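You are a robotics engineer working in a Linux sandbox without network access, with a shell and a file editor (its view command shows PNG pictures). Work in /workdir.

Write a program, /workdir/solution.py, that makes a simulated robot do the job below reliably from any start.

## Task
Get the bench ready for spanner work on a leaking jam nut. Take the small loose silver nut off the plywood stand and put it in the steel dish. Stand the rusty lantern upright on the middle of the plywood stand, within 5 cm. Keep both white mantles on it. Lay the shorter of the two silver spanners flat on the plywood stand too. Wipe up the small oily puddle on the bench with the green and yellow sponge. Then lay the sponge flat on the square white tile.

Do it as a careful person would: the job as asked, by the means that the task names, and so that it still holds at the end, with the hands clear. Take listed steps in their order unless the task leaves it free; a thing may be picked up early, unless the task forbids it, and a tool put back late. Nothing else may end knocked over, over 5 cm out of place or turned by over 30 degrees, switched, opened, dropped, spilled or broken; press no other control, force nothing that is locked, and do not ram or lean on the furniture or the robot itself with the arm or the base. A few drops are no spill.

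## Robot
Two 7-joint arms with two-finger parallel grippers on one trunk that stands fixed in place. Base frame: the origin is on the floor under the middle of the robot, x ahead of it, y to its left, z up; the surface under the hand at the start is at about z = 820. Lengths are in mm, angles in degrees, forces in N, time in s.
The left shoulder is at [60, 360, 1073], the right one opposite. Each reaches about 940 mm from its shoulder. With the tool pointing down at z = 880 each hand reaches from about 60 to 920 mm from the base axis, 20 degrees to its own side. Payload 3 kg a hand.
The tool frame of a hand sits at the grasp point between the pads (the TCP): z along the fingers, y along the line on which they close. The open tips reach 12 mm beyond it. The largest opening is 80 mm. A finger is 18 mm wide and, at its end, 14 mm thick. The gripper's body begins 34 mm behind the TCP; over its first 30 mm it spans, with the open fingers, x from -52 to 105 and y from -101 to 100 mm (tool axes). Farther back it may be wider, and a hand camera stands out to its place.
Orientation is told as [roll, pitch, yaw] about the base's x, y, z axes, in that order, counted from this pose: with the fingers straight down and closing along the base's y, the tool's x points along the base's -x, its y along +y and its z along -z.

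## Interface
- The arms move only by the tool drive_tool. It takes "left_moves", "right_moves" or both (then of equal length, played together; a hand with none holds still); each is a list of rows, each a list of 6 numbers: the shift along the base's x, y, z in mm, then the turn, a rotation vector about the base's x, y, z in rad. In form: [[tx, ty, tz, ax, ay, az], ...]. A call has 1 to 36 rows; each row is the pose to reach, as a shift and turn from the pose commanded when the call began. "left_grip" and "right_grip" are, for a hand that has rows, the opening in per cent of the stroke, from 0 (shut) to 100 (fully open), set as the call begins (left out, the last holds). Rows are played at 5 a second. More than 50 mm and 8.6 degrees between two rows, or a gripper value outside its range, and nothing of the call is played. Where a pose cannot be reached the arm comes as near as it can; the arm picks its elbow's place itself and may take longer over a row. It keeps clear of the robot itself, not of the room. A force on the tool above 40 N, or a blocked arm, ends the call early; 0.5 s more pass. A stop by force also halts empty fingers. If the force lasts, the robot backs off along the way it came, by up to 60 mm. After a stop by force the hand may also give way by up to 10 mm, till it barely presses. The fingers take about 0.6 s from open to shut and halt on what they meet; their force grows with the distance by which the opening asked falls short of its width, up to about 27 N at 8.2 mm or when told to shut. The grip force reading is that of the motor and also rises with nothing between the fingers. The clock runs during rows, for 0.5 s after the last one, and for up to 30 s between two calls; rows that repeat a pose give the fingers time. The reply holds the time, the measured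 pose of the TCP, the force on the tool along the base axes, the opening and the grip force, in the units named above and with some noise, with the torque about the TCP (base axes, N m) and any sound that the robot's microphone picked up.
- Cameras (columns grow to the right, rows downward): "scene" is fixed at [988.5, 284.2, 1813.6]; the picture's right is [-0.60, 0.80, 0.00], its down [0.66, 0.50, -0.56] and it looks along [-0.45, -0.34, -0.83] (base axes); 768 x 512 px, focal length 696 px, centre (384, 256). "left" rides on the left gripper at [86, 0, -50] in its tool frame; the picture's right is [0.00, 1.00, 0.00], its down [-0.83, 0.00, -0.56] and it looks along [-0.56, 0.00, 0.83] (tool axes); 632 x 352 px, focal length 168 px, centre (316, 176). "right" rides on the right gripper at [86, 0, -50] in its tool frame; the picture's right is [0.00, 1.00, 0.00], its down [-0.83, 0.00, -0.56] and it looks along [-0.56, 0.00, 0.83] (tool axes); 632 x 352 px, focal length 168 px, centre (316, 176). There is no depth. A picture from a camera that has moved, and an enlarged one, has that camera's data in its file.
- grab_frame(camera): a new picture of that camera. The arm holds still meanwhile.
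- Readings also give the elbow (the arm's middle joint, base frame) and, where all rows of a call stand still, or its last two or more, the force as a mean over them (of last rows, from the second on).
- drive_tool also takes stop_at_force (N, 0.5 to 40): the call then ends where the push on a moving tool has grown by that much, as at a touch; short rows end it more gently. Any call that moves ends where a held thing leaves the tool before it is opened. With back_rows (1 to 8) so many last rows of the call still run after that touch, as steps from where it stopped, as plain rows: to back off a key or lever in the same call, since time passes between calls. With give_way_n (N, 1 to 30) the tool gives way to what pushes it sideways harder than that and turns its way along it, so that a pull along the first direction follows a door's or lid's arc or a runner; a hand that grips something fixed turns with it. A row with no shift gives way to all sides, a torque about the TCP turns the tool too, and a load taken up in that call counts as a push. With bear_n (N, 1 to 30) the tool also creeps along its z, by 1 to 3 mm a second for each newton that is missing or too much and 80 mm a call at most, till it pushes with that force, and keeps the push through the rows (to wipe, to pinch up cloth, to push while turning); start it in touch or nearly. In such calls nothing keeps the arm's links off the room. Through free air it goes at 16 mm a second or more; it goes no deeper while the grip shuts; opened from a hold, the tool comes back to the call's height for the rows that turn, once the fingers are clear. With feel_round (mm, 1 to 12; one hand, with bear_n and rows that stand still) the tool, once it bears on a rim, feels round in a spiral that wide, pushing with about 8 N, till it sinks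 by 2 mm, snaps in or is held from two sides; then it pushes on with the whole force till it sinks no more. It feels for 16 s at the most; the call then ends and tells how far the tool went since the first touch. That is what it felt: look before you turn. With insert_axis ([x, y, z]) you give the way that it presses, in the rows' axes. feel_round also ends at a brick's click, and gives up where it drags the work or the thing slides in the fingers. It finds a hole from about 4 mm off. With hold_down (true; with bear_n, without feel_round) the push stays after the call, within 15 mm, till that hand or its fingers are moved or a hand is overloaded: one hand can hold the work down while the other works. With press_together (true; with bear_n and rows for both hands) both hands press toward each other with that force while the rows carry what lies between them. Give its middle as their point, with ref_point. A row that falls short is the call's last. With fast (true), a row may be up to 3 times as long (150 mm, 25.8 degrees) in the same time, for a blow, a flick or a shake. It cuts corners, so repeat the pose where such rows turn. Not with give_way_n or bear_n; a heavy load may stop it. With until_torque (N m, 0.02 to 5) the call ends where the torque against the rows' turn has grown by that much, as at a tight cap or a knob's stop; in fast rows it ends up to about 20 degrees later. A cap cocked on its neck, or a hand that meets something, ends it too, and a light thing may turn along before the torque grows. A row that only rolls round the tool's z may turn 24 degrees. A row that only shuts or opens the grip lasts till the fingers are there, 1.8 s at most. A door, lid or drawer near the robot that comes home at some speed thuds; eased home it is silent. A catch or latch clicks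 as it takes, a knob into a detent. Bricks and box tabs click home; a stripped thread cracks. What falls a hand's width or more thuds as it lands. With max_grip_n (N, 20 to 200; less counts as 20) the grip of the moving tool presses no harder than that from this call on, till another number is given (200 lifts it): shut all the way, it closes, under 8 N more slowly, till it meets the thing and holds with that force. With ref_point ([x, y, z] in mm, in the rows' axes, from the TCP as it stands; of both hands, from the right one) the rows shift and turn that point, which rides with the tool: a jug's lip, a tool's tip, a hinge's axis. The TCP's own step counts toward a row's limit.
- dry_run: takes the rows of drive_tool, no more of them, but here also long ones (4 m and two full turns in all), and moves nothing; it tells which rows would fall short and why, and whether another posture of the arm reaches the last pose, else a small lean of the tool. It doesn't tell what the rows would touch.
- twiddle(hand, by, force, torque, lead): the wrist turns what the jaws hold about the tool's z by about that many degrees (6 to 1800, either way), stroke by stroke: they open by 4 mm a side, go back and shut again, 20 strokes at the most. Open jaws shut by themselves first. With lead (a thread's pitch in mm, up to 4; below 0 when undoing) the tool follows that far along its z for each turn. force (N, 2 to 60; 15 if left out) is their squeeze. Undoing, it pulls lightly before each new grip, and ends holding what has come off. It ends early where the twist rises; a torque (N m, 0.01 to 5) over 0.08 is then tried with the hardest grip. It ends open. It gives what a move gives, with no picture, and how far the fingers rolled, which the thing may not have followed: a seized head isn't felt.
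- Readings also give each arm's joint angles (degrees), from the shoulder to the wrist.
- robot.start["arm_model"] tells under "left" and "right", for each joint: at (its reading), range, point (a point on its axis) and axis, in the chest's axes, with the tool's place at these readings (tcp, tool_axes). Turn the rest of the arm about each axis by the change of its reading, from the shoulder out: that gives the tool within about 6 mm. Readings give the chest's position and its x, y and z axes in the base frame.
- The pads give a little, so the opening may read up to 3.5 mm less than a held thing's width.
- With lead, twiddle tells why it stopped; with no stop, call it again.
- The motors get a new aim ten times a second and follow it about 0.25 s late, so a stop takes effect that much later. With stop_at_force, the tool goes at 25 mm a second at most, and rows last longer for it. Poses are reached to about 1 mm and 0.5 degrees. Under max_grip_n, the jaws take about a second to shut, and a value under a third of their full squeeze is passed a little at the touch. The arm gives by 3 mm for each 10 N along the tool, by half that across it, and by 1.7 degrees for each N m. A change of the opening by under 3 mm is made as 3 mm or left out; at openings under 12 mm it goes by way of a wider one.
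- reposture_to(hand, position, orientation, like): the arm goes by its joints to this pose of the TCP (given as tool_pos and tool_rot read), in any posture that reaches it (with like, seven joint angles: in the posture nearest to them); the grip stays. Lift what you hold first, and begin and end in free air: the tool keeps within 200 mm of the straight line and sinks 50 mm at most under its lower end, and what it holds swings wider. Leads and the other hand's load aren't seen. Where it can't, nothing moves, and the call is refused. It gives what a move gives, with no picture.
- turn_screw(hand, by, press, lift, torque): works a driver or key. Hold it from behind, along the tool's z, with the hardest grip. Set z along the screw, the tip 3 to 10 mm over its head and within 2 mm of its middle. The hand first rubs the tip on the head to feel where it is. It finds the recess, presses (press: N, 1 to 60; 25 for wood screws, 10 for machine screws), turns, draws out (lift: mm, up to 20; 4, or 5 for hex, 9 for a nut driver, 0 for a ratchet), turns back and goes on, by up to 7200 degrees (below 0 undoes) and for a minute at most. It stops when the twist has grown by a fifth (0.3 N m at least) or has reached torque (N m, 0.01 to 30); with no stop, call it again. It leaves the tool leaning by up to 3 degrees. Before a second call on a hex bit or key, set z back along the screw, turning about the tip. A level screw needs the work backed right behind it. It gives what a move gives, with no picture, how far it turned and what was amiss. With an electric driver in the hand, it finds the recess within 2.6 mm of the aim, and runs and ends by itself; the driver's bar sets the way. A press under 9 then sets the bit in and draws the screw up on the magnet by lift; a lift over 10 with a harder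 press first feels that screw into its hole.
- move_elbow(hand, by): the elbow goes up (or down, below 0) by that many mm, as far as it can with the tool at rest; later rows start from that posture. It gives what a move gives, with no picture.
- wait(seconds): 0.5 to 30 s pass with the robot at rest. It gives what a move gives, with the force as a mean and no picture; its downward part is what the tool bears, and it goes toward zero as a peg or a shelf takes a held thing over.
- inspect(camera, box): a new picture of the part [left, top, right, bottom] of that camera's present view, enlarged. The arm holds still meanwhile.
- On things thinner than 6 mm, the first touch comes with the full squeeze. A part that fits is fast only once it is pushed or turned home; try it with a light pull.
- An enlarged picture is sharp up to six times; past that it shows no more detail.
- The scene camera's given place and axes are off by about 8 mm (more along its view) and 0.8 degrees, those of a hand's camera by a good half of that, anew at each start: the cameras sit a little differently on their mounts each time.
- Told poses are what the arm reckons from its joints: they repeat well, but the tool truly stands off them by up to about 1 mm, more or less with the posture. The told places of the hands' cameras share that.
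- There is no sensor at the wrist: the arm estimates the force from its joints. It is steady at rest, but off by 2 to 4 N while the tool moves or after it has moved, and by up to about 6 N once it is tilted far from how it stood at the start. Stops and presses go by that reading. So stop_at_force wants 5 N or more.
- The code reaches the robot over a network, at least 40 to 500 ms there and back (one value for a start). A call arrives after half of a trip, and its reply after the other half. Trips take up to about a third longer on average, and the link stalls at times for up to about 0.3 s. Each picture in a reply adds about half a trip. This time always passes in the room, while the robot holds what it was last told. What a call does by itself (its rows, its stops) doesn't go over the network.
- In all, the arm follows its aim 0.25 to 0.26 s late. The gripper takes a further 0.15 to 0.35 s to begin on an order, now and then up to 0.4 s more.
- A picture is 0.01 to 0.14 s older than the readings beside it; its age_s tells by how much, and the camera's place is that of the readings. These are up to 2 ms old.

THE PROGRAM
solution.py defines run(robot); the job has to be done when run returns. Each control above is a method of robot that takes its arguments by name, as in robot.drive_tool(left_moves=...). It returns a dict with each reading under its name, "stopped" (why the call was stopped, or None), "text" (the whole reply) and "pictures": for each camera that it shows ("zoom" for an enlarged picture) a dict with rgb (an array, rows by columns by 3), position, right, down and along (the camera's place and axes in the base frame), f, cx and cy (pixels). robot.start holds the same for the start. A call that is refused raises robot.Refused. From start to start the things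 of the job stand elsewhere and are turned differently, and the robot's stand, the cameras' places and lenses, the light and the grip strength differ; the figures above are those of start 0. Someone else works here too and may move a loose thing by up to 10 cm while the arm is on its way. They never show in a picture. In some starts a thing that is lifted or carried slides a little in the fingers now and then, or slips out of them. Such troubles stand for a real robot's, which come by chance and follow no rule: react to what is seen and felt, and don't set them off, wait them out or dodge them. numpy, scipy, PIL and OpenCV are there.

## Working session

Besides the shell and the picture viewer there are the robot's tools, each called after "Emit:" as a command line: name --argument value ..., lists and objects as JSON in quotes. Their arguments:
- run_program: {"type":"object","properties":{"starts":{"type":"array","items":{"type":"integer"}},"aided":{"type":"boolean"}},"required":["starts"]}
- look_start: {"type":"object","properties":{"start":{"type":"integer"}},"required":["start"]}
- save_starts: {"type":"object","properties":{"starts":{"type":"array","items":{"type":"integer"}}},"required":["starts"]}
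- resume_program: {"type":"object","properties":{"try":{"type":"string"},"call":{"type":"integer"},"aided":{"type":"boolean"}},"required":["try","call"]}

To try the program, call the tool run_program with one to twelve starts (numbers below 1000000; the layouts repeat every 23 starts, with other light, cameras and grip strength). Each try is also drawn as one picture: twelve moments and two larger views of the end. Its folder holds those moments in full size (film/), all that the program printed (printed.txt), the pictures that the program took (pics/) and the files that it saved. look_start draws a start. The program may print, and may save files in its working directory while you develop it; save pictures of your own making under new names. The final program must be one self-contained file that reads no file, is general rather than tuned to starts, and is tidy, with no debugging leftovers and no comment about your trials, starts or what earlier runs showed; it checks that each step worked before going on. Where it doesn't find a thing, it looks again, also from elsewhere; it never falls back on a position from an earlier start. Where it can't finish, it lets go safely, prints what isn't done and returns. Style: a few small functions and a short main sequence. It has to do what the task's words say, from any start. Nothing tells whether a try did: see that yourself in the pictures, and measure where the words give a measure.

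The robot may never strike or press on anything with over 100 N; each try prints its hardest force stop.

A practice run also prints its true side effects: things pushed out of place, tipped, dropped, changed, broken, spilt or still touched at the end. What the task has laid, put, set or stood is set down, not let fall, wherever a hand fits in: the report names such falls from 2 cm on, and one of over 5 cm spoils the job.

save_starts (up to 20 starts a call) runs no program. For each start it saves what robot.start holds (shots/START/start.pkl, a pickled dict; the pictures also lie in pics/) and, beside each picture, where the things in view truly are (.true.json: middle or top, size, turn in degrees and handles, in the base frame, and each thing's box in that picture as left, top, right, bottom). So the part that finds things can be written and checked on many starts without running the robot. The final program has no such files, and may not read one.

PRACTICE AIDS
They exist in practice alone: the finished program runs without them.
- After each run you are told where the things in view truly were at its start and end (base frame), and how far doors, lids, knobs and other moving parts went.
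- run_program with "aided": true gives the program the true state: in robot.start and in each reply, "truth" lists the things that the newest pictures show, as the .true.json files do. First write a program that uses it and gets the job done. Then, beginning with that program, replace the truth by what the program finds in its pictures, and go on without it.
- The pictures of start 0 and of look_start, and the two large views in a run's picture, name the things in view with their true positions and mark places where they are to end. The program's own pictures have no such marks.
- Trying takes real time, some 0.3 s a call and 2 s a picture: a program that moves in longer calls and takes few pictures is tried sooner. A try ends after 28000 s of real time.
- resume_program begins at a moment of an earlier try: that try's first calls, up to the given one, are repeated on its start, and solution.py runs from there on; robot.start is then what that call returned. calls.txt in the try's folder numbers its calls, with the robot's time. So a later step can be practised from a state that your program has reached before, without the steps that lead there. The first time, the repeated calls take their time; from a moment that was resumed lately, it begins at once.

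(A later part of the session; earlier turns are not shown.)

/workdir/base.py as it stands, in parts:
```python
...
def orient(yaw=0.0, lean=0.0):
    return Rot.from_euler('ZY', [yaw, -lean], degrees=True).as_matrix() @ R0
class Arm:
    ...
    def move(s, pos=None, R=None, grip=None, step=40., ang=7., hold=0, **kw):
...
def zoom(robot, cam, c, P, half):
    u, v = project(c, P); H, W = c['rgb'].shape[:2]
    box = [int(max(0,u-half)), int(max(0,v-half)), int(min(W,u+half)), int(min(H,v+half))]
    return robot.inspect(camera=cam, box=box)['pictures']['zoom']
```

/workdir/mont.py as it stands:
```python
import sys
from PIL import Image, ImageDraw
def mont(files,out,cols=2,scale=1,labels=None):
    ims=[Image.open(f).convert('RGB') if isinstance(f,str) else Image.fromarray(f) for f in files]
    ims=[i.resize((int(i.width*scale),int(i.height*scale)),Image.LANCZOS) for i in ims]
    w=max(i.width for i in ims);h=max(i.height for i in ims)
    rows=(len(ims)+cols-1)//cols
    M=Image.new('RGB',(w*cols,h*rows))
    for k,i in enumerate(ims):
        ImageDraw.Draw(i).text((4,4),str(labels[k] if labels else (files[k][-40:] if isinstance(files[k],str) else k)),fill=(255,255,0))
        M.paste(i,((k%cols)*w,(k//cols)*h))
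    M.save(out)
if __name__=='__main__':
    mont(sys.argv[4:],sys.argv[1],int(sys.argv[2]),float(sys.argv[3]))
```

Emit:
run_program --starts '[15]' --aided true

```text
start 15: the program ran to its end; ended at 8 s after 17 calls; force stops 0; side effects: sponge was laid on the spill, not wiped over it; picture: runs/003_start15/film.png
truly, at the start (base frame, mm): hood nut middle [750.0, -50.0, 890.0], turned 24.0 degrees; steel parts dish middle [465.0, -274.0, 841.0], turned 136.0 degrees; pressure lantern middle [490.0, 250.0, 987.0], turned -90.0 degrees; plywood work stand top [750.0, 31.0, 885.0], turned -84.0 degrees; five-sixteenths spanner middle [478.0, -47.0, 822.0], turned 39.0 degrees; sponge middle [397.0, 74.0, 836.0]; glue drip tile middle [779.0, -258.0, 823.0], turned 84.0 degrees; right mantle holder middle [501.0, 229.0, 1047.0], turned to 0.0 degrees (shut 0.0, open 8.0); left mantle holder middle [501.0, 272.0, 1047.0], turned to 0.0 degrees (shut 0.0, open 8.0); lantern mantle middle [501.0, 231.0, 1023.0], turned -90.0 degrees; lantern mantle middle [501.0, 274.0, 1024.0], turned -90.0 degrees; looped generator tube middle [480.0, 246.0, 1004.0], turned -90.0 degrees; generator jam nut middle [492.0, 243.0, 958.0], turned to 0.0 degrees (shut 0.0, open 1440.0); lantern bail middle [520.0, 208.0, 938.0], turned to -0.0 degrees (shut 0.0, open 160.0); fuel valve wheel middle [504.0, 174.0, 924.0], turned to 0.0 degrees (shut 0.0, open 180.0); filler cap middle [413.0, 247.0, 903.0], turned -90.0 degrees
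truly, at the end (base frame, mm): hood nut middle [750.0, -50.0, 890.0], turned 24.0 degrees; steel parts dish middle [465.0, -274.0, 841.0], turned 136.0 degrees; pressure lantern middle [490.0, 250.0, 987.0], turned -90.0 degrees; plywood work stand top [750.0, 31.0, 885.0], turned -84.0 degrees; five-sixteenths spanner middle [478.0, -47.0, 822.0], turned 39.0 degrees; sponge middle [397.0, 74.0, 836.0]; glue drip tile middle [779.0, -258.0, 823.0], turned 84.0 degrees; right mantle holder middle [501.0, 229.0, 1047.0], turned to 0.0 degrees (shut 0.0, open 8.0); left mantle holder middle [501.0, 272.0, 1047.0], turned to 0.0 degrees (shut 0.0, open 8.0); lantern mantle middle [501.0, 231.0, 1023.0], turned -90.0 degrees; lantern mantle middle [501.0, 274.0, 1024.0], turned -90.0 degrees; looped generator tube middle [480.0, 246.0, 1004.0], turned -90.0 degrees; fuel valve wheel middle [504.0, 174.0, 924.0], turned to 0.0 degrees (shut 0.0, open 180.0); generator jam nut middle [492.0, 243.0, 958.0], turned to 0.0 degrees (shut 0.0, open 1440.0); lantern bail middle [520.0, 208.0, 938.0], turned to -0.0 degrees (shut 0.0, open 160.0); filler cap middle [413.0, 247.0, 903.0], turned -90.0 degrees
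truly, parts that move: right mantle holder turns from 0 (shut) to 8 (open) degrees: 0 at the start, 0 to 0 on the way, 0 at the end; left mantle holder turns from 0 (shut) to 8 (open) degrees: 0 at the start, 0 to 0 on the way, 0 at the end; generator jam nut turns from 0 (shut) to 1440 (open) degrees: 0 at the start, 0 to 0 on the way, 0 at the end; lantern bail turns from 0 (shut) to 160 (open) degrees: -0 at the start, -0 to -0 on the way, -0 at the end; fuel valve wheel turns from 0 (shut) to 180 (open) degrees: 0 at the start, 0 to 0 on the way, 0 at the end; pump plunger slides from 0 (shut) to 90 (open) mm: 0 at the start, 0 to 0 on the way, 0 at the end
oint angles', 'right_elbow', "left joints allow a turn about the tool's z of", 'chest position', 'chest axes', 'truth', 'pictures']) 2.371896505355835
{'position': array([1094.9,  509. , 1502.4]), 'right': array([-0.6606,  0.7508,  0.    ]), 'down': array([ 0.4101,  0.3609, -0.8376]), 'along': array([-0.6288, -0.5533, -0.5463]), 'f': 1122.5, 'cx': 153.6, 'cy': 128.0, 'age_s': 0.1, 'rgb': (512, 768, 3)}
{'position': array([1094.9,  509. , 1502.4]), 'right': array([-0.6606,  0.7508,  0.    ]), 'down': array([ 0.4101,  0.3609, -0.8376]), 'along': array([-0.6288, -0.5533, -0.5463]), 'f': 2565.6, 'cx': -299.9, 'cy': 230.4, 'age_s': 0.124, 'rgb': (512, 768, 3)}
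every row is in reach
every row is in reach
every row is in reach
every row is in reach
{'position': array([ 299.8,  249.9, 1230.5]), 'right': array([-0.0023,  1.    , -0.0012]), 'down': array([0.4353, 0.002 , 0.9002]), 'along': array([ 0.9002,  0.0015, -0.4353]), 'f': 328.8, 'cx': 318.0, 'cy': 291.4, 'age_s': 0.114, 'rgb': (352, 632, 3)}
{'position': array([ 299.9,  249.9, 1230.5]), 'right': array([-0.0021,  1.    , -0.0012]), 'down': array([0.4354, 0.002 , 0.9002]), 'along': array([ 0.9002,  0.0014, -0.4354]), 'f': 168.1, 'cx': 316.0, 'cy': 176.0, 'age_s': 0.131, 'rgb': (352, 632, 3)}
{'position': array([ 299.8,  249.9, 1230.5]), 'right': array([-0.0021,  1.    , -0.0011]), 'down': array([0.4355, 0.0019, 0.9002]), 'along': array([ 0.9002,  0.0013, -0.4355]), 'f': 591.9, 'cx': 548.3, 'cy': 443.5, 'age_s': 0.125, 'rgb': (352, 632, 3)}
{'position': array([ 299.8,  249.9, 1230.4]), 'right': array([-0.002 ,  1.    , -0.0011]), 'down': array([0.4356, 0.0019, 0.9001]), 'along': array([ 0.9002,  0.0013, -0.4356]), 'f': 483.0, 'cx': 333.2, 'cy': 394.3, 'age_s': 0.119, 'rgb': (352, 632, 3)}
clock: 7.8
left_tool_pos: [399.8, 250.2, 1230.2]
left_tool_rot: [0.0, -29.9, 0.2]
left_force: [1.3, -2.0, -2.2]
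left_ft_torque: [0.5, 0.08, 0.03]
left_opening: 80.0
left_grip_force: 0.1
left_joint angles: [9.1, -55.1, 9.6, 149.9, -0.5, 55.9, 16.9]
left_elbow: [-152.1, 380.2, 1319.9]
right_tool_pos: [440.1, -49.8, 1079.7]
right_tool_rot: [0.1, -34.9, 75.0]
right_force: [-2.1, -1.1, 2.3]
right_ft_torque: [-0.08, 0.06, -0.05]
right_opening: 80.0
right_grip_force: 0.0
right_joint angles: [40.2, -19.8, -3.6, 146.9, 40.8, 31.0, -70.0]
right_elbow: [41.0, -383.0, 1398.0]
right joints allow a turn about the tool's z of: [200.0, -210.0]
chest position: [0.0, -0.1, 1073.0]
chest axes: [[1.0, 0.0, 0.0], [0.0, 1.0, 0.0], [0.0, 0.0, 1.0]]
```

```bash
cd /workdir; R=runs/003_start15; ls $R $R/pics $R/film; cat $R/calls.txt | cut -c1-150; head -c 1500 $R/printed.txt; python3 mont.py view/a.png 2 1 $(ls $R/pics/*zoom*.png)
```

```text
runs/003_start15:
calls.txt
film
film.png
pics
printed.txt
solution.py

runs/003_start15/film:
00_0s.png
01_0s.png
02_1s.png
03_1s.png
04_1s.png
05_1s.png
06_8s.png
07_8s.png
08_8s.png
09_8s.png
10_8s.png
11_8s.png

runs/003_start15/pics:
000_left.json
000_left.png
000_right.json
000_right.png
000_scene.json
000_scene.png
002_scene.json
002_scene.png
003_zoom.json
003_zoom.png
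004_zoom.json
004_zoom.png
010_left.json
010_left.png
011_zoom.json
011_zoom.png
012_zoom.json
012_zoom.png
013_zoom.json
013_zoom.png
014_zoom.json
014_zoom.png
017_right.json
017_right.png
018_zoom.json
018_zoom.png
1 1.3 s drive_tool
2 1.4 s grab_frame
3 1.6 s inspect
4 1.8 s inspect
5 1.9 s dry_run
6 2.0 s dry_run
7 2.1 s dry_run
8 2.2 s dry_run
9 3.8 s drive_tool
10 3.9 s grab_frame
11 4.0 s inspect
12 4.2 s inspect
13 4.4 s inspect
14 4.5 s inspect
15 7.8 s drive_tool
16 7.9 s grab_frame
17 8.0 s inspect
clock: 1.3
left_tool_pos: [400.2, 250.1, 1329.9]
left_tool_rot: [-0.1, -0.2, 0.0]
left_force: [0.1, -1.1, -0.8]
left_ft_torque: [0.06, -0.18, -0.04]
left_opening: 80.0
left_grip_force: 0.0
left_joint angles: [9.1, -31.6, 5.7, 110.9, 3.1, 100.4, 14.4]
left_elbow: [-36.0, 367.1, 1385.1]
right_tool_pos: [531.9, -218.3, 1198.1]
right_tool_rot: [0.0, 0.0, 0.0]
right_force: [-1.4, 0.2, 0.0]
right_ft_torque: [-0.05, -0.22, 0.0]
right_opening: 80.0
right_grip_force: 0.0
right_joint angles: [8.1, -12.7, 7.8, 113.9, 1.7, 78.7, 15.3]
right_elbow: [67.8, -348.0, 1399.1]
left joints allow a turn about the tool's z of: [310.0, -190.0]
chest position: [0.3, -0.2, 1073.0]
chest axes: [[1.0, 0.0001, -0.0003], [-0.0001, 1.0, 0.0001], [0.0003, -0.0001, 1.0]]
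{} dict_keys(['stopped', 'text', 'clock', 'left_tool_pos', 'left_tool_rot', 'left_force', 'left_ft_torque', 'left_opening', 'left_grip_force', 'left_joint angles', 'left_elbow', 'right_tool_pos', 'right_tool_rot', 'right_force', 'right_ft_torque', 'right_opening', 'right_grip_force', 'right_joint angles', 'right_elbow', "left joints allow a turn about the tool's z of", 'chest position', 'chest axes', 'truth', 'pictures']) 2.371896505355835
{'position': array([1094.9,  509. , 1502.4]), 'right': array([-0.6606,  0.7508,  0.    ]), 'down': array([ 0.4101,  0.3609, -0.8376]), 'along': array([-0.6288, -0.5533, -0.5463]), 'f': 1122.5, 'cx': 153.6, 'cy': 128.0, 'age_s': 0.1, 'rgb': (512, 768, 3)}
{'position': array([1094.9,  509. , 1502.4]), 'righ
```

View /workdir/view/a.png

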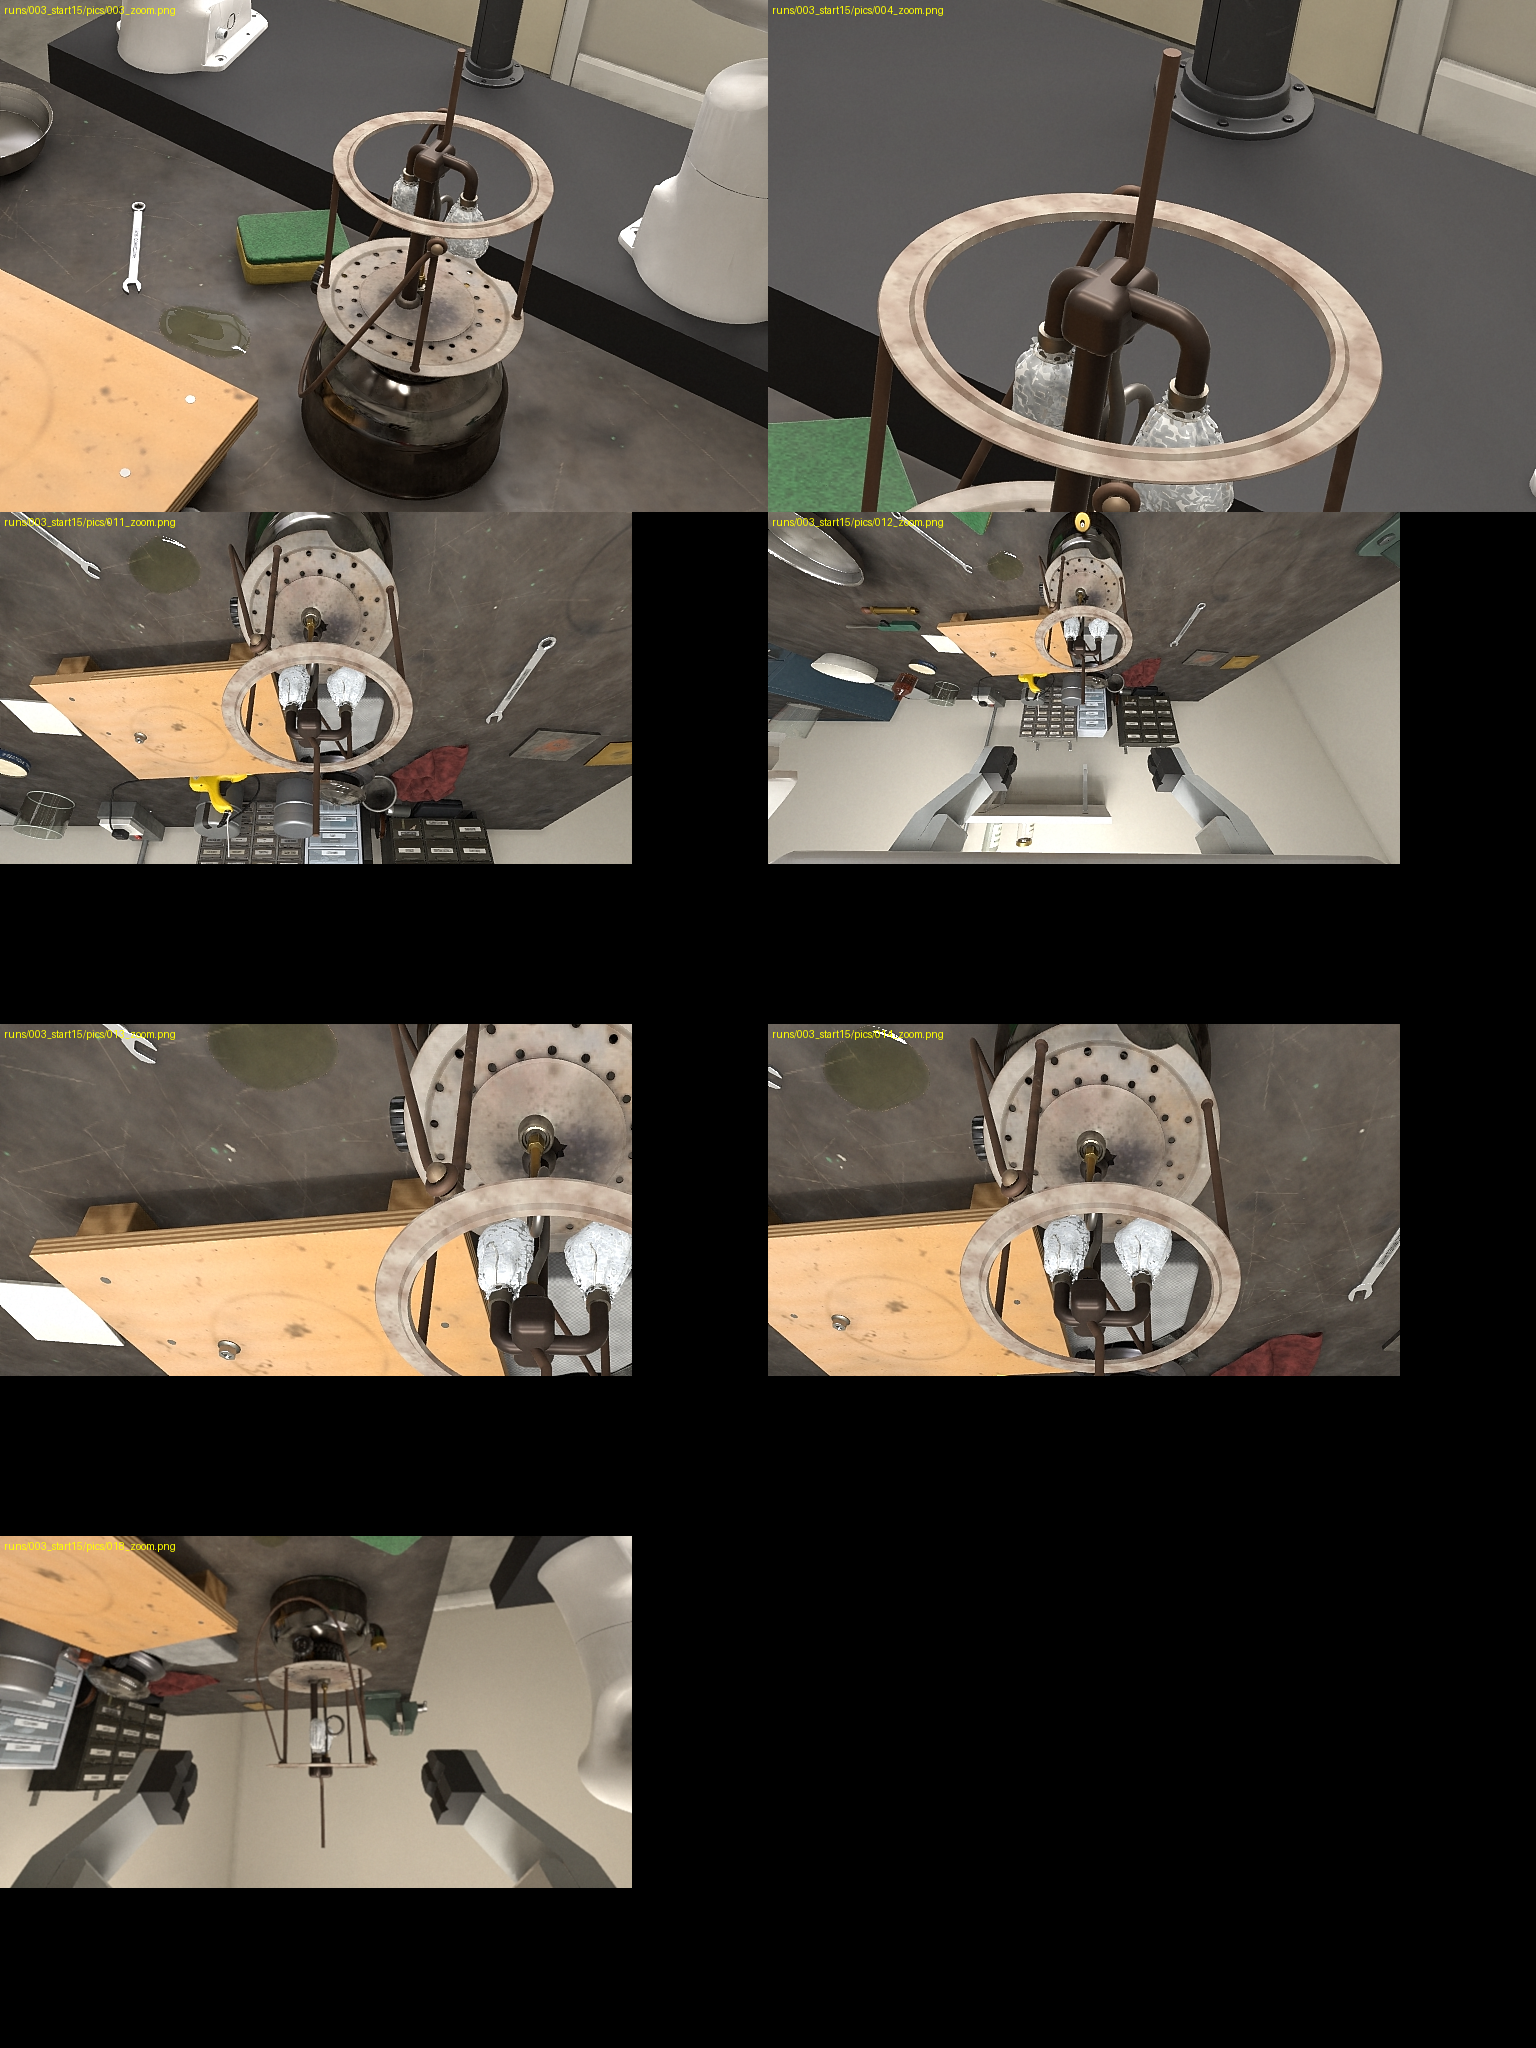

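```bash
cd /workdir; cat > util.py <<'E'
import json,numpy as np,cv2,pickle,glob,os
from PIL import Image
from mont import mont
def load(p):
    c=json.load(open(p[:-4]+'.json')); c={k:(np.array(v) if isinstance(v,list) else v) for k,v in c.items()}
    c['rgb']=np.array(Image.open(p).convert('RGB')); return c
def ray(c,u,v):
    d=c['along']+c['right']*(u-c['cx'])/c['f']+c['down']*(v-c['cy'])/c['f']; return d/np.linalg.norm(d)
def onz(c,u,v,z):
    d=ray(c,u,v); return c['position']+d*(z-c['position'][2])/d[2]
def tri(obs):
    A=np.zeros((3,3));b=np.zeros(3)
    for c,u,v in obs:
        d=ray(c,u,v);M=np.eye(3)-np.outer(d,d);A+=M;b+=M@c['position']
    return np.linalg.solve(A,b)
def proj(c,P):
    d=np.asarray(P,float)-c['position'];z=d@c['along']
    return np.stack([c['cx']+c['f']*(d@c['right'])/z,c['cy']+c['f']*(d@c['down'])/z],-1)
def ortho(c,z,x0,x1,y0,y1,s=1.):
    X,Y=np.meshgrid(np.arange(x0,x1,s),np.arange(y0,y1,s),indexing='ij')
    uv=proj(c,np.stack([X,Y,np.full_like(X,z)],-1)).astype(np.float32)-.5
    return cv2.remap(c['rgb'],uv[...,0],uv[...,1],cv2.INTER_LINEAR)
E
python3 -c "
from util import *
P='runs/003_start15/pics/'
a=load(P+'004_zoom.png');b=load(P+'011_zoom.png');c=load(P+'018_zoom.png');d=load(P+'014_zoom.png');e=load(P+'003_zoom.png')
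print('tip',tri([(b,316,835-512),(c,323,1847-1536)]),tri([(a,1171-768,52),(b,316,835-512),(c,323,1847-1536)]))
for u,v in [(268,1764-1536),(378,1764-1536)]: print(ray(c,u,v),c['position'])
for z in (1060,1065,1070): print(z,onz(d,961-768,1278-1024,z),onz(d,1240-768,1278-1024,z),onz(d,1100-768,1182-1024,z),onz(d,1100-768,1373-1024,z),onz(d,987-768,1280-1024,z))
print('puddle',[onz(e,u,v,820).round() for u,v in [(205,332),(159,322),(251,345),(205,307),(205,357)]], onz(b,165,52,820))
ims=[ortho(load(f'shots/{s}/pics/000_scene.png'),820,200,1000,-550,450,2) for s in range(12)]
mont(ims,'view/a.png',4,0.8)
"
```

```text
tip [ 497.73690255  249.83827282 1153.62529451] [ 497.79407003  246.98882248 1153.98048938]
[ 0.36661918  0.92966514 -0.0362367 ] [ 413.8 -145.9 1072.3]
[ 0.02848023  0.998974   -0.03521115] [ 413.8 -145.9 1072.3]
1060 [ 489.15666942  179.09237209 1060.        ] [ 488.70185223  320.30045224 1060.        ] [ 433.46062863  249.48876004 1060.        ] [ 581.39358721  249.4534775  1060.        ] [ 490.5757932   191.95440648 1060.        ]
1065 [ 483.60042912  181.1700607  1065.        ] [ 483.1589575   318.23471127 1065.        ] [ 429.53866183  249.50082694 1065.        ] [ 573.13086458  249.46657969 1065.        ] [ 484.97791194  193.65468798 1065.        ]
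1070 [ 478.04418882  183.24774931 1070.        ] [ 477.61606278  316.1689703  1070.        ] [ 425.61669503  249.51289384 1070.        ] [ 564.86814195  249.47968187 1070.        ] [ 479.38003069  195.35496948 1070.        ]
puddle [array([524.,  66., 820.]), array([541.,  28., 820.]), array([510., 106., 820.]), array([499.,  46., 820.]), array([547.,  85., 820.])] [519.82473259  74.70003455 820.        ]
```

View /workdir/view/a.png

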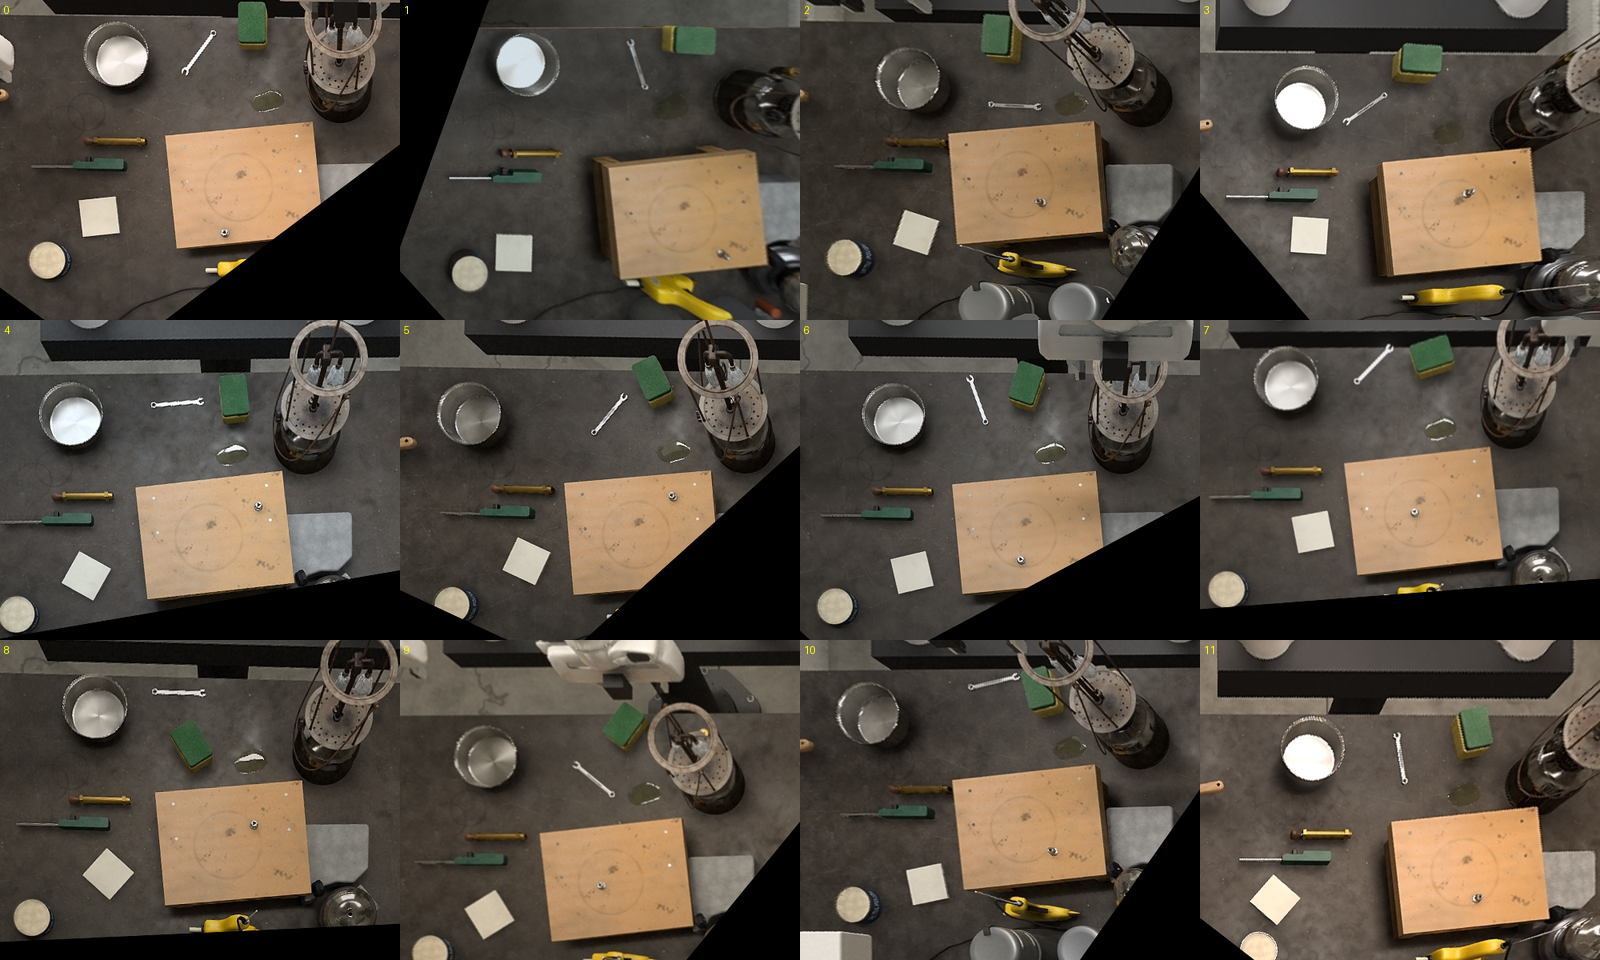

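```bash
cd /workdir; cat base.py > solution.py; cat >> solution.py <<'E'
def rep(tag,A):
    r=A.last; print(tag,'t',r['clock'],A.mpos,'F',A.force,'T',r[A.side+'_ft_torque'],'open',A.opening,'gf',r[A.side+'_grip_force'],r['stopped'], [l for l in r['text'].split('\n') if not l.startswith(('left','right','chest','clock'))])
def run(robot):
    L, R = Arm(robot,'left'), Arm(robot,'right')
    def shot(P,half=90):
        sc = robot.grab_frame(camera='scene')['pictures']['scene']; zoom(robot,'scene',sc,P,half)
    L.move([350,300,1260],orient(-20,20))
    nut=np.array([750,-50,890.])
    R.move([750,-50,1000],orient(24,0),grip=50); R.move([750,-50,915])
    R.move([750,-50,890],stop_at_force=6,step=3); rep('touch',R)
    R.move(R.pos+[0,0,2]); R.move(grip=0,hold=4); rep('nut',R)
    R.move([750,-50,960]); rep('nut up',R); robot.grab_frame(camera='right')
    R.move([465,-274,960],orient(0,0)); R.move([465,-274,850]); R.move([465,-274,825],stop_at_force=6,step=3); rep('dish touch',R)
    shot([465,-274,860])
    R.move(R.pos+[0,0,1]);R.move(grip=45,hold=4); R.move([465,-274,1000]); robot.grab_frame(camera='right')
    Q=orient(-22,35); z=Q[:,2]; g=np.array([500,250,1120.])
    L.move(g-z*70,Q,grip=70); robot.grab_frame(camera='left'); L.move(g,step=20); rep('at rod',L); robot.grab_frame(camera='left')
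    L.move(grip=0,hold=6); rep('rod',L); shot(g)
    L.move(g+[0,0,15],step=3,hold=3); rep('lift',L)
    L.move(g+[0,0,85],step=10,hold=3); rep('lift',L); robot.grab_frame(camera='left'); shot(g-[0,0,50],200)
    L.move([765,51,1205],step=15,hold=3); rep('over',L); robot.grab_frame(camera='left')
    L.move([765,51,1175],step=2,stop_at_force=8); rep('down',L)
    L.move(hold=3); rep('rest',L)
    L.move(grip=70,hold=4); rep('open',L); L.move(L.pos-z*80,step=20); L.move([350,300,1260])
    R.move([478,-47,950],orient(39,0),grip=40); R.move([478,-47,845]); R.move([478,-47,825],stop_at_force=6,step=3); rep('touch',R)
    R.move(R.pos+[0,0,1.5]); R.move(grip=0,hold=4); rep('spanner',R); R.move([478,-47,950]); rep('spanner up',R); robot.grab_frame(camera='right')
    R.move([600,-130,950],orient(60,0)); R.move([675,-72,920]); shot([675,-72,960],200); R.move([675,-72,890],stop_at_force=6,step=3); rep('touch',R)
    R.move(grip=30,hold=4); R.move([665,-90,950]); R.move([500,-150,1000])
    R.move([397,74,950],orient(-43,0),grip=100); R.move([397,74,842],step=20); R.move(grip=55,hold=5); rep('sponge',R); shot([397,74,850])
    R.move([397,74,920]); rep('sponge up',R); robot.grab_frame(camera='right')
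    R.move([420,75,1000],orient(6,0)); c=robot.grab_frame(camera='right')['pictures']['right']; zoom(robot,'right',c,[520,75,820],60)
    R.move([525,5,860]); R.move([525,5,830],stop_at_force=6,step=3); rep('touch',R)
    R.move([513,140,R.pos[2]],step=10,bear_n=6); rep('wipe',R); R.pos=R.mpos.copy()
    R.move(R.pos+[0,0,50]);R.move([420,75,1000]); c=robot.grab_frame(camera='right')['pictures']['right']; zoom(robot,'right',c,[520,75,820],60); shot([520,75,820],60)
    R.move([525,5,860]); R.move([525,5,830],stop_at_force=6,step=3); rep('touch',R)
    for p in ([513,140],[525,5],[513,140]):
        R.move([*p,R.pos[2]],step=10,bear_n=6); rep('wipe',R); R.pos=R.mpos.copy()
    R.move(R.pos+[0,0,50]);R.move([420,75,1000]); c=robot.grab_frame(camera='right')['pictures']['right']; zoom(robot,'right',c,[520,75,820],60); shot([520,75,820],60)
    R.move([500,-258,950]);R.move([779,-258,900],orient(-6,0)); R.move([779,-258,862]); R.move([779,-258,835],stop_at_force=5,step=3); rep('touch',R)
    R.move(grip=100,hold=4); R.move([760,-258,1000]); robot.grab_frame(camera='right')
E
```

```text
(no output)
```

Emit:
run_program --starts '[15]' --aided true

```text
start 15: the program ran to its end; ended at 120 s after 88 calls; force stops 0; side effects: none; picture: runs/004_start15/film.png
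truly, at the start (base frame, mm): hood nut middle [750.0, -50.0, 890.0], turned 24.0 degrees; steel parts dish middle [465.0, -274.0, 841.0], turned 136.0 degrees; pressure lantern middle [490.0, 250.0, 987.0], turned -90.0 degrees; plywood work stand top [750.0, 31.0, 885.0], turned -84.0 degrees; five-sixteenths spanner middle [478.0, -47.0, 822.0], turned 39.0 degrees; sponge middle [397.0, 74.0, 836.0]; glue drip tile middle [779.0, -258.0, 823.0], turned 84.0 degrees; right mantle holder middle [501.0, 229.0, 1047.0], turned to 0.0 degrees (shut 0.0, open 8.0); left mantle holder middle [501.0, 272.0, 1047.0], turned to 0.0 degrees (shut 0.0, open 8.0); lantern mantle middle [501.0, 231.0, 1023.0], turned -90.0 degrees; lantern mantle middle [501.0, 274.0, 1024.0], turned -90.0 degrees; looped generator tube middle [480.0, 246.0, 1004.0], turned -90.0 degrees; generator jam nut middle [492.0, 243.0, 958.0], turned to 0.0 degrees (shut 0.0, open 1440.0); lantern bail middle [520.0, 208.0, 938.0], turned to -0.0 degrees (shut 0.0, open 160.0); fuel valve wheel middle [504.0, 174.0, 924.0], turned to 0.0 degrees (shut 0.0, open 180.0); filler cap middle [413.0, 247.0, 903.0], turned -90.0 degrees
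truly, at the end (base frame, mm): hood nut middle [464.0, -274.0, 839.0], turned -10.0 degrees; steel parts dish middle [465.0, -274.0, 841.0], turned 136.0 degrees; pressure lantern middle [756.0, 50.0, 1052.0], turned -90.0 degrees; plywood work stand top [750.0, 31.0, 885.0], turned -84.0 degrees; five-sixteenths spanner middle [675.0, -71.0, 887.0], turned 60.0 degrees; sponge middle [779.0, -258.0, 842.0]; glue drip tile middle [779.0, -258.0, 823.0], turned 84.0 degrees; long gas lighter middle [686.0, -383.0, 829.0], turned -90.0 degrees; brass hand pump middle [630.0, -280.0, 830.0], turned 90.0 degrees; lighter trigger middle [674.0, -359.0, 829.0], slid to -0.0 (shut 0.0, open 9.0); pump plunger middle [630.0, -350.0, 830.0], slid to 0.0 (shut 0.0, open 90.0); lantern bail middle [786.0, 8.0, 1003.0], turned to -0.0 degrees (shut 0.0, open 160.0); metal polish tin middle [920.0, -450.0, 832.0], turned -90.0 degrees; lantern mantle middle [767.0, 31.0, 1088.0], turned -90.0 degrees; generator jam nut middle [758.0, 44.0, 1023.0], turned to 0.0 degrees (shut 0.0, open 1440.0); right mantle holder middle [767.0, 30.0, 1112.0], turned to 0.0 degrees (shut 0.0, open 8.0)
truly, parts that move: right mantle holder turns from 0 (shut) to 8 (open) degrees: 0 at the start, 0 to 0 on the way, 0 at the end; left mantle holder turns from 0 (shut) to 8 (open) degrees: 0 at the start, 0 to 0 on the way, 0 at the end; generator jam nut turns from 0 (shut) to 1440 (open) degrees: 0 at the start, 0 to 0 on the way, 0 at the end; lantern bail turns from 0 (shut) to 160 (open) degrees: -0 at the start, -0 to -0 on the way, -0 at the end; fuel valve wheel turns from 0 (shut) to 180 (open) degrees: 0 at the start, 0 to 0 on the way, 0 at the end; cable tie tail turns from 0 (shut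) to -80 (open) degrees: -0 at the start, -0 to -0 on the way, -0 at the end; glue gun trigger turns from 0 (shut) to 16 (open) degrees: -0 at the start, -0 to -0 on the way, -0 at the end; stove case handle turns from 0 (shut) to 90 (open) degrees: -0 at the start, -0 to -0 on the way, -0 at the end
mmanded pose now lies on the row's line, as far along as the tool got
touch t 84.3 [525.1   5.5 840. ] F [-1.3  0.3  2.4] T [-0.07, -0.11, 0.01] open 45.2 gf 5.4 stopped in row 9 (right hand): the force on the tool changed by as much as was asked; the commanded pose now lies on the row's line, as far along as the tool got ["stopped in row 9 (right hand): the force on the tool changed by as much as was asked; the commanded pose now lies on the row's line, as far along as the tool got"]
wipe t 87.7 [513.5 137.8 838.6] F [-1.8 -2.2  5.9] T [-0.26, -0.24, -0.09] open 45.4 gf 6.4 None []
short by 3.036445290137842 , 0.1, 6.2]
right_force: [-1.7, 1.0, -0.2]
right_ft_torque: [-0.23, -0.1, 0.02]
right_opening: 45.2
right_grip_force: 6.3
right_joint angles: [27.6, 36.5, 23.2, 97.6, -17.6, 49.5, 52.0]
right_elbow: [265.0, -216.0, 1281.9]
right joints allow a turn about the tool's z of: [100.0, -280.0]
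chest position: [0.3, 0.0, 1073.0]
chest axes: [[1.0, 0.0, -0.0003], [0.0, 1.0, -0.0001], [0.0003, 0.0001, 1.0]]
stopped stopped in row 9 (right hand): the force on the tool changed by as much as was asked; the commanded pose now lies on the row's line, as far along as the tool got
touch t 94.6 [524.3   7.  840. ] F [-1.3  1.3  3.1] T [-0.24, -0.06, 0.01] open 45.2 gf 6.1 stopped in row 9 (right hand): the force on the tool changed by as much as was asked; the commanded pose now lies on the row's line, as far along as the tool got ["stopped in row 9 (right hand): the force on the tool changed by as much as was asked; the commanded pose now lies on the row's line, as far along as the tool got"]
wipe t 98.0 [513.5 139.4 838.4] F [-1.8 -0.8  6.4] T [-0.36, -0.22, 0.04] open 45.4 gf 6.5 None []
wipe t 101.4 [524.5   7.1 836.8] F [-1.2  4.2  6.3] T [-0.12, 0.06, -0.02] open 45.2 gf 6.5 None []
wipe t 104.8 [513.6 137.8 836.6] F [-1.9 -2.   6.2] T [-0.22, -0.28, -0.06] open 45.2 gf 6.1 None []
stopped stopped in row 8 (right hand): the force on the tool changed by as much as was asked; the commanded pose now lies on the row's line, as far along as the tool got
touch t 115.9 [ 778.9 -258.   843.4] F [-1.1  1.   3.6] T [-0.2, 0.02, 0.02] open 45.2 gf 6.0 stopped in row 8 (right hand): the force on the tool changed by as much as was asked; the commanded pose now lies on the row's line, as far along as the tool got ["stopped in row 8 (right hand): the force on the tool changed by as much as was asked; the commanded pose now lies on the row's line, as far along as the tool got"]
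```

```bash
cd /workdir; R=runs/004_start15; grep -v '^stopped\|^right_\|^chest\|^right j' $R/printed.txt | cut -c1-130; ls $R/pics/*.png | wc -l;  python3 mont.py view/a.png 4 0.6 $(ls $R/pics/*.png | grep -v '000_\|scene')
```

```text
touch t 7.7 [750.3 -50.  897.6] F [-0.5  0.1  2.1] T [-0.12, 0.03, 0.0] open 40.0 gf 0.1 stopped in row 9 (right hand): the force 
nut t 10.4 [750.5 -49.8 900.3] F [-0.6  1.   2. ] T [-0.13, -0.07, -0.04] open 15.2 gf 26.7 None []
nut up t 11.4 [749.9 -50.1 960.2] F [-0.4  0.5  0. ] T [-0.06, -0.03, -0.03] open 15.2 gf 26.8 None []
dish touch t 16.5 [ 464.6 -273.9  848.7] F [-1.   0.3  1.8] T [-0.19, -0.01, 0.02] open 15.2 gf 27.3 stopped in row 2 (right hand)
at rod t 23.9 [ 499.5  249.8 1119.7] F [ 0.8 -0.1  0.7] T [0.21, 0.0, -0.13] open 56.0 gf 0.0 None []
rod t 26.6 [ 499.9  249.8 1119.3] F [ 0.2 -0.9 -0.1] T [0.4, 0.01, -0.04] open 4.8 gf 27.0 None []
lift t 29.2 [ 499.8  250.4 1134.3] F [ 0.4 -0.9 -8.1] T [0.33, -0.02, -0.06] open 4.8 gf 27.3 None []
lift t 31.8 [ 499.9  250.  1204.5] F [-0.4 -1.  -8.5] T [0.49, -0.04, -0.07] open 4.8 gf 27.1 None []
over t 38.0 [ 764.9   50.6 1204. ] F [ 0.4 -2.3 -8.8] T [0.44, 0.05, 0.06] open 4.8 gf 27.3 None []
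down t 41.5 [ 764.9   51.4 1184.3] F [ 0.2 -1.1 -6.1] T [0.3, -0.04, 0.02] open 4.8 gf 27.4 stopped in row 13 (left hand): the for
rest t 42.9 [ 765.    51.3 1184.4] F [ 0.  -0.9 -8. ] T [0.3, -0.02, 0.06] open 4.8 gf 26.2 None []
open t 45.1 [ 764.7   50.4 1185.3] F [-0.3 -2.8 -0.6] T [0.55, -0.1, 0.08] open 56.4 gf 0.1 None []
touch t 54.3 [478.  -47.5 832.6] F [-2.3  2.4  1.7] T [-0.32, -0.19, 0.09] open 32.2 gf 0.0 stopped in row 6 (right hand): the for
spanner t 57.1 [478.  -47.2 833.7] F [-2.6  1.4  1.8] T [-0.27, -0.25, 0.12] open 7.8 gf 26.8 None []
spanner up t 58.3 [477.2 -46.8 949.2] F [-0.9  1.6  0.6] T [-0.17, -0.09, -0.03] open 7.8 gf 26.4 None []
touch t 64.0 [674.9 -71.3 898.8] F [-1.1  1.   2.3] T [-0.21, -0.05, 0.08] open 7.8 gf 26.7 stopped in row 10 (right hand): the fo
sponge t 76.2 [396.8  74.  841.6] F [-1.5  0.1 -0.4] T [-0.17, -0.15, 0.05] open 45.2 gf 6.3 None []
sponge up t 77.5 [396.9  73.5 920.4] F [-0.7  0.1  1. ] T [-0.06, -0.03, -0.05] open 45.2 gf 6.1 None []
touch t 84.3 [525.1   5.5 840. ] F [-1.3  0.3  2.4] T [-0.07, -0.11, 0.01] open 45.2 gf 5.4 stopped in row 9 (right hand): the for
wipe t 87.7 [513.5 137.8 838.6] F [-1.8 -2.2  5.9] T [-0.26, -0.24, -0.09] open 45.4 gf 6.4 None []
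short by 3.036445290137842 , 0.1, 6.2]
touch t 94.6 [524.3   7.  840. ] F [-1.3  1.3  3.1] T [-0.24, -0.06, 0.01] open 45.2 gf 6.1 stopped in row 9 (right hand): the for
wipe t 98.0 [513.5 139.4 838.4] F [-1.8 -0.8  6.4] T [-0.36, -0.22, 0.04] open 45.4 gf 6.5 None []
wipe t 101.4 [524.5   7.1 836.8] F [-1.2  4.2  6.3] T [-0.12, 0.06, -0.02] open 45.2 gf 6.5 None []
wipe t 104.8 [513.6 137.8 836.6] F [-1.9 -2.   6.2] T [-0.22, -0.28, -0.06] open 45.2 gf 6.1 None []
touch t 115.9 [ 778.9 -258.   843.4] F [-1.1  1.   3.6] T [-0.2, 0.02, 0.02] open 45.2 gf 6.0 stopped in row 8 (right hand): the f
32
```

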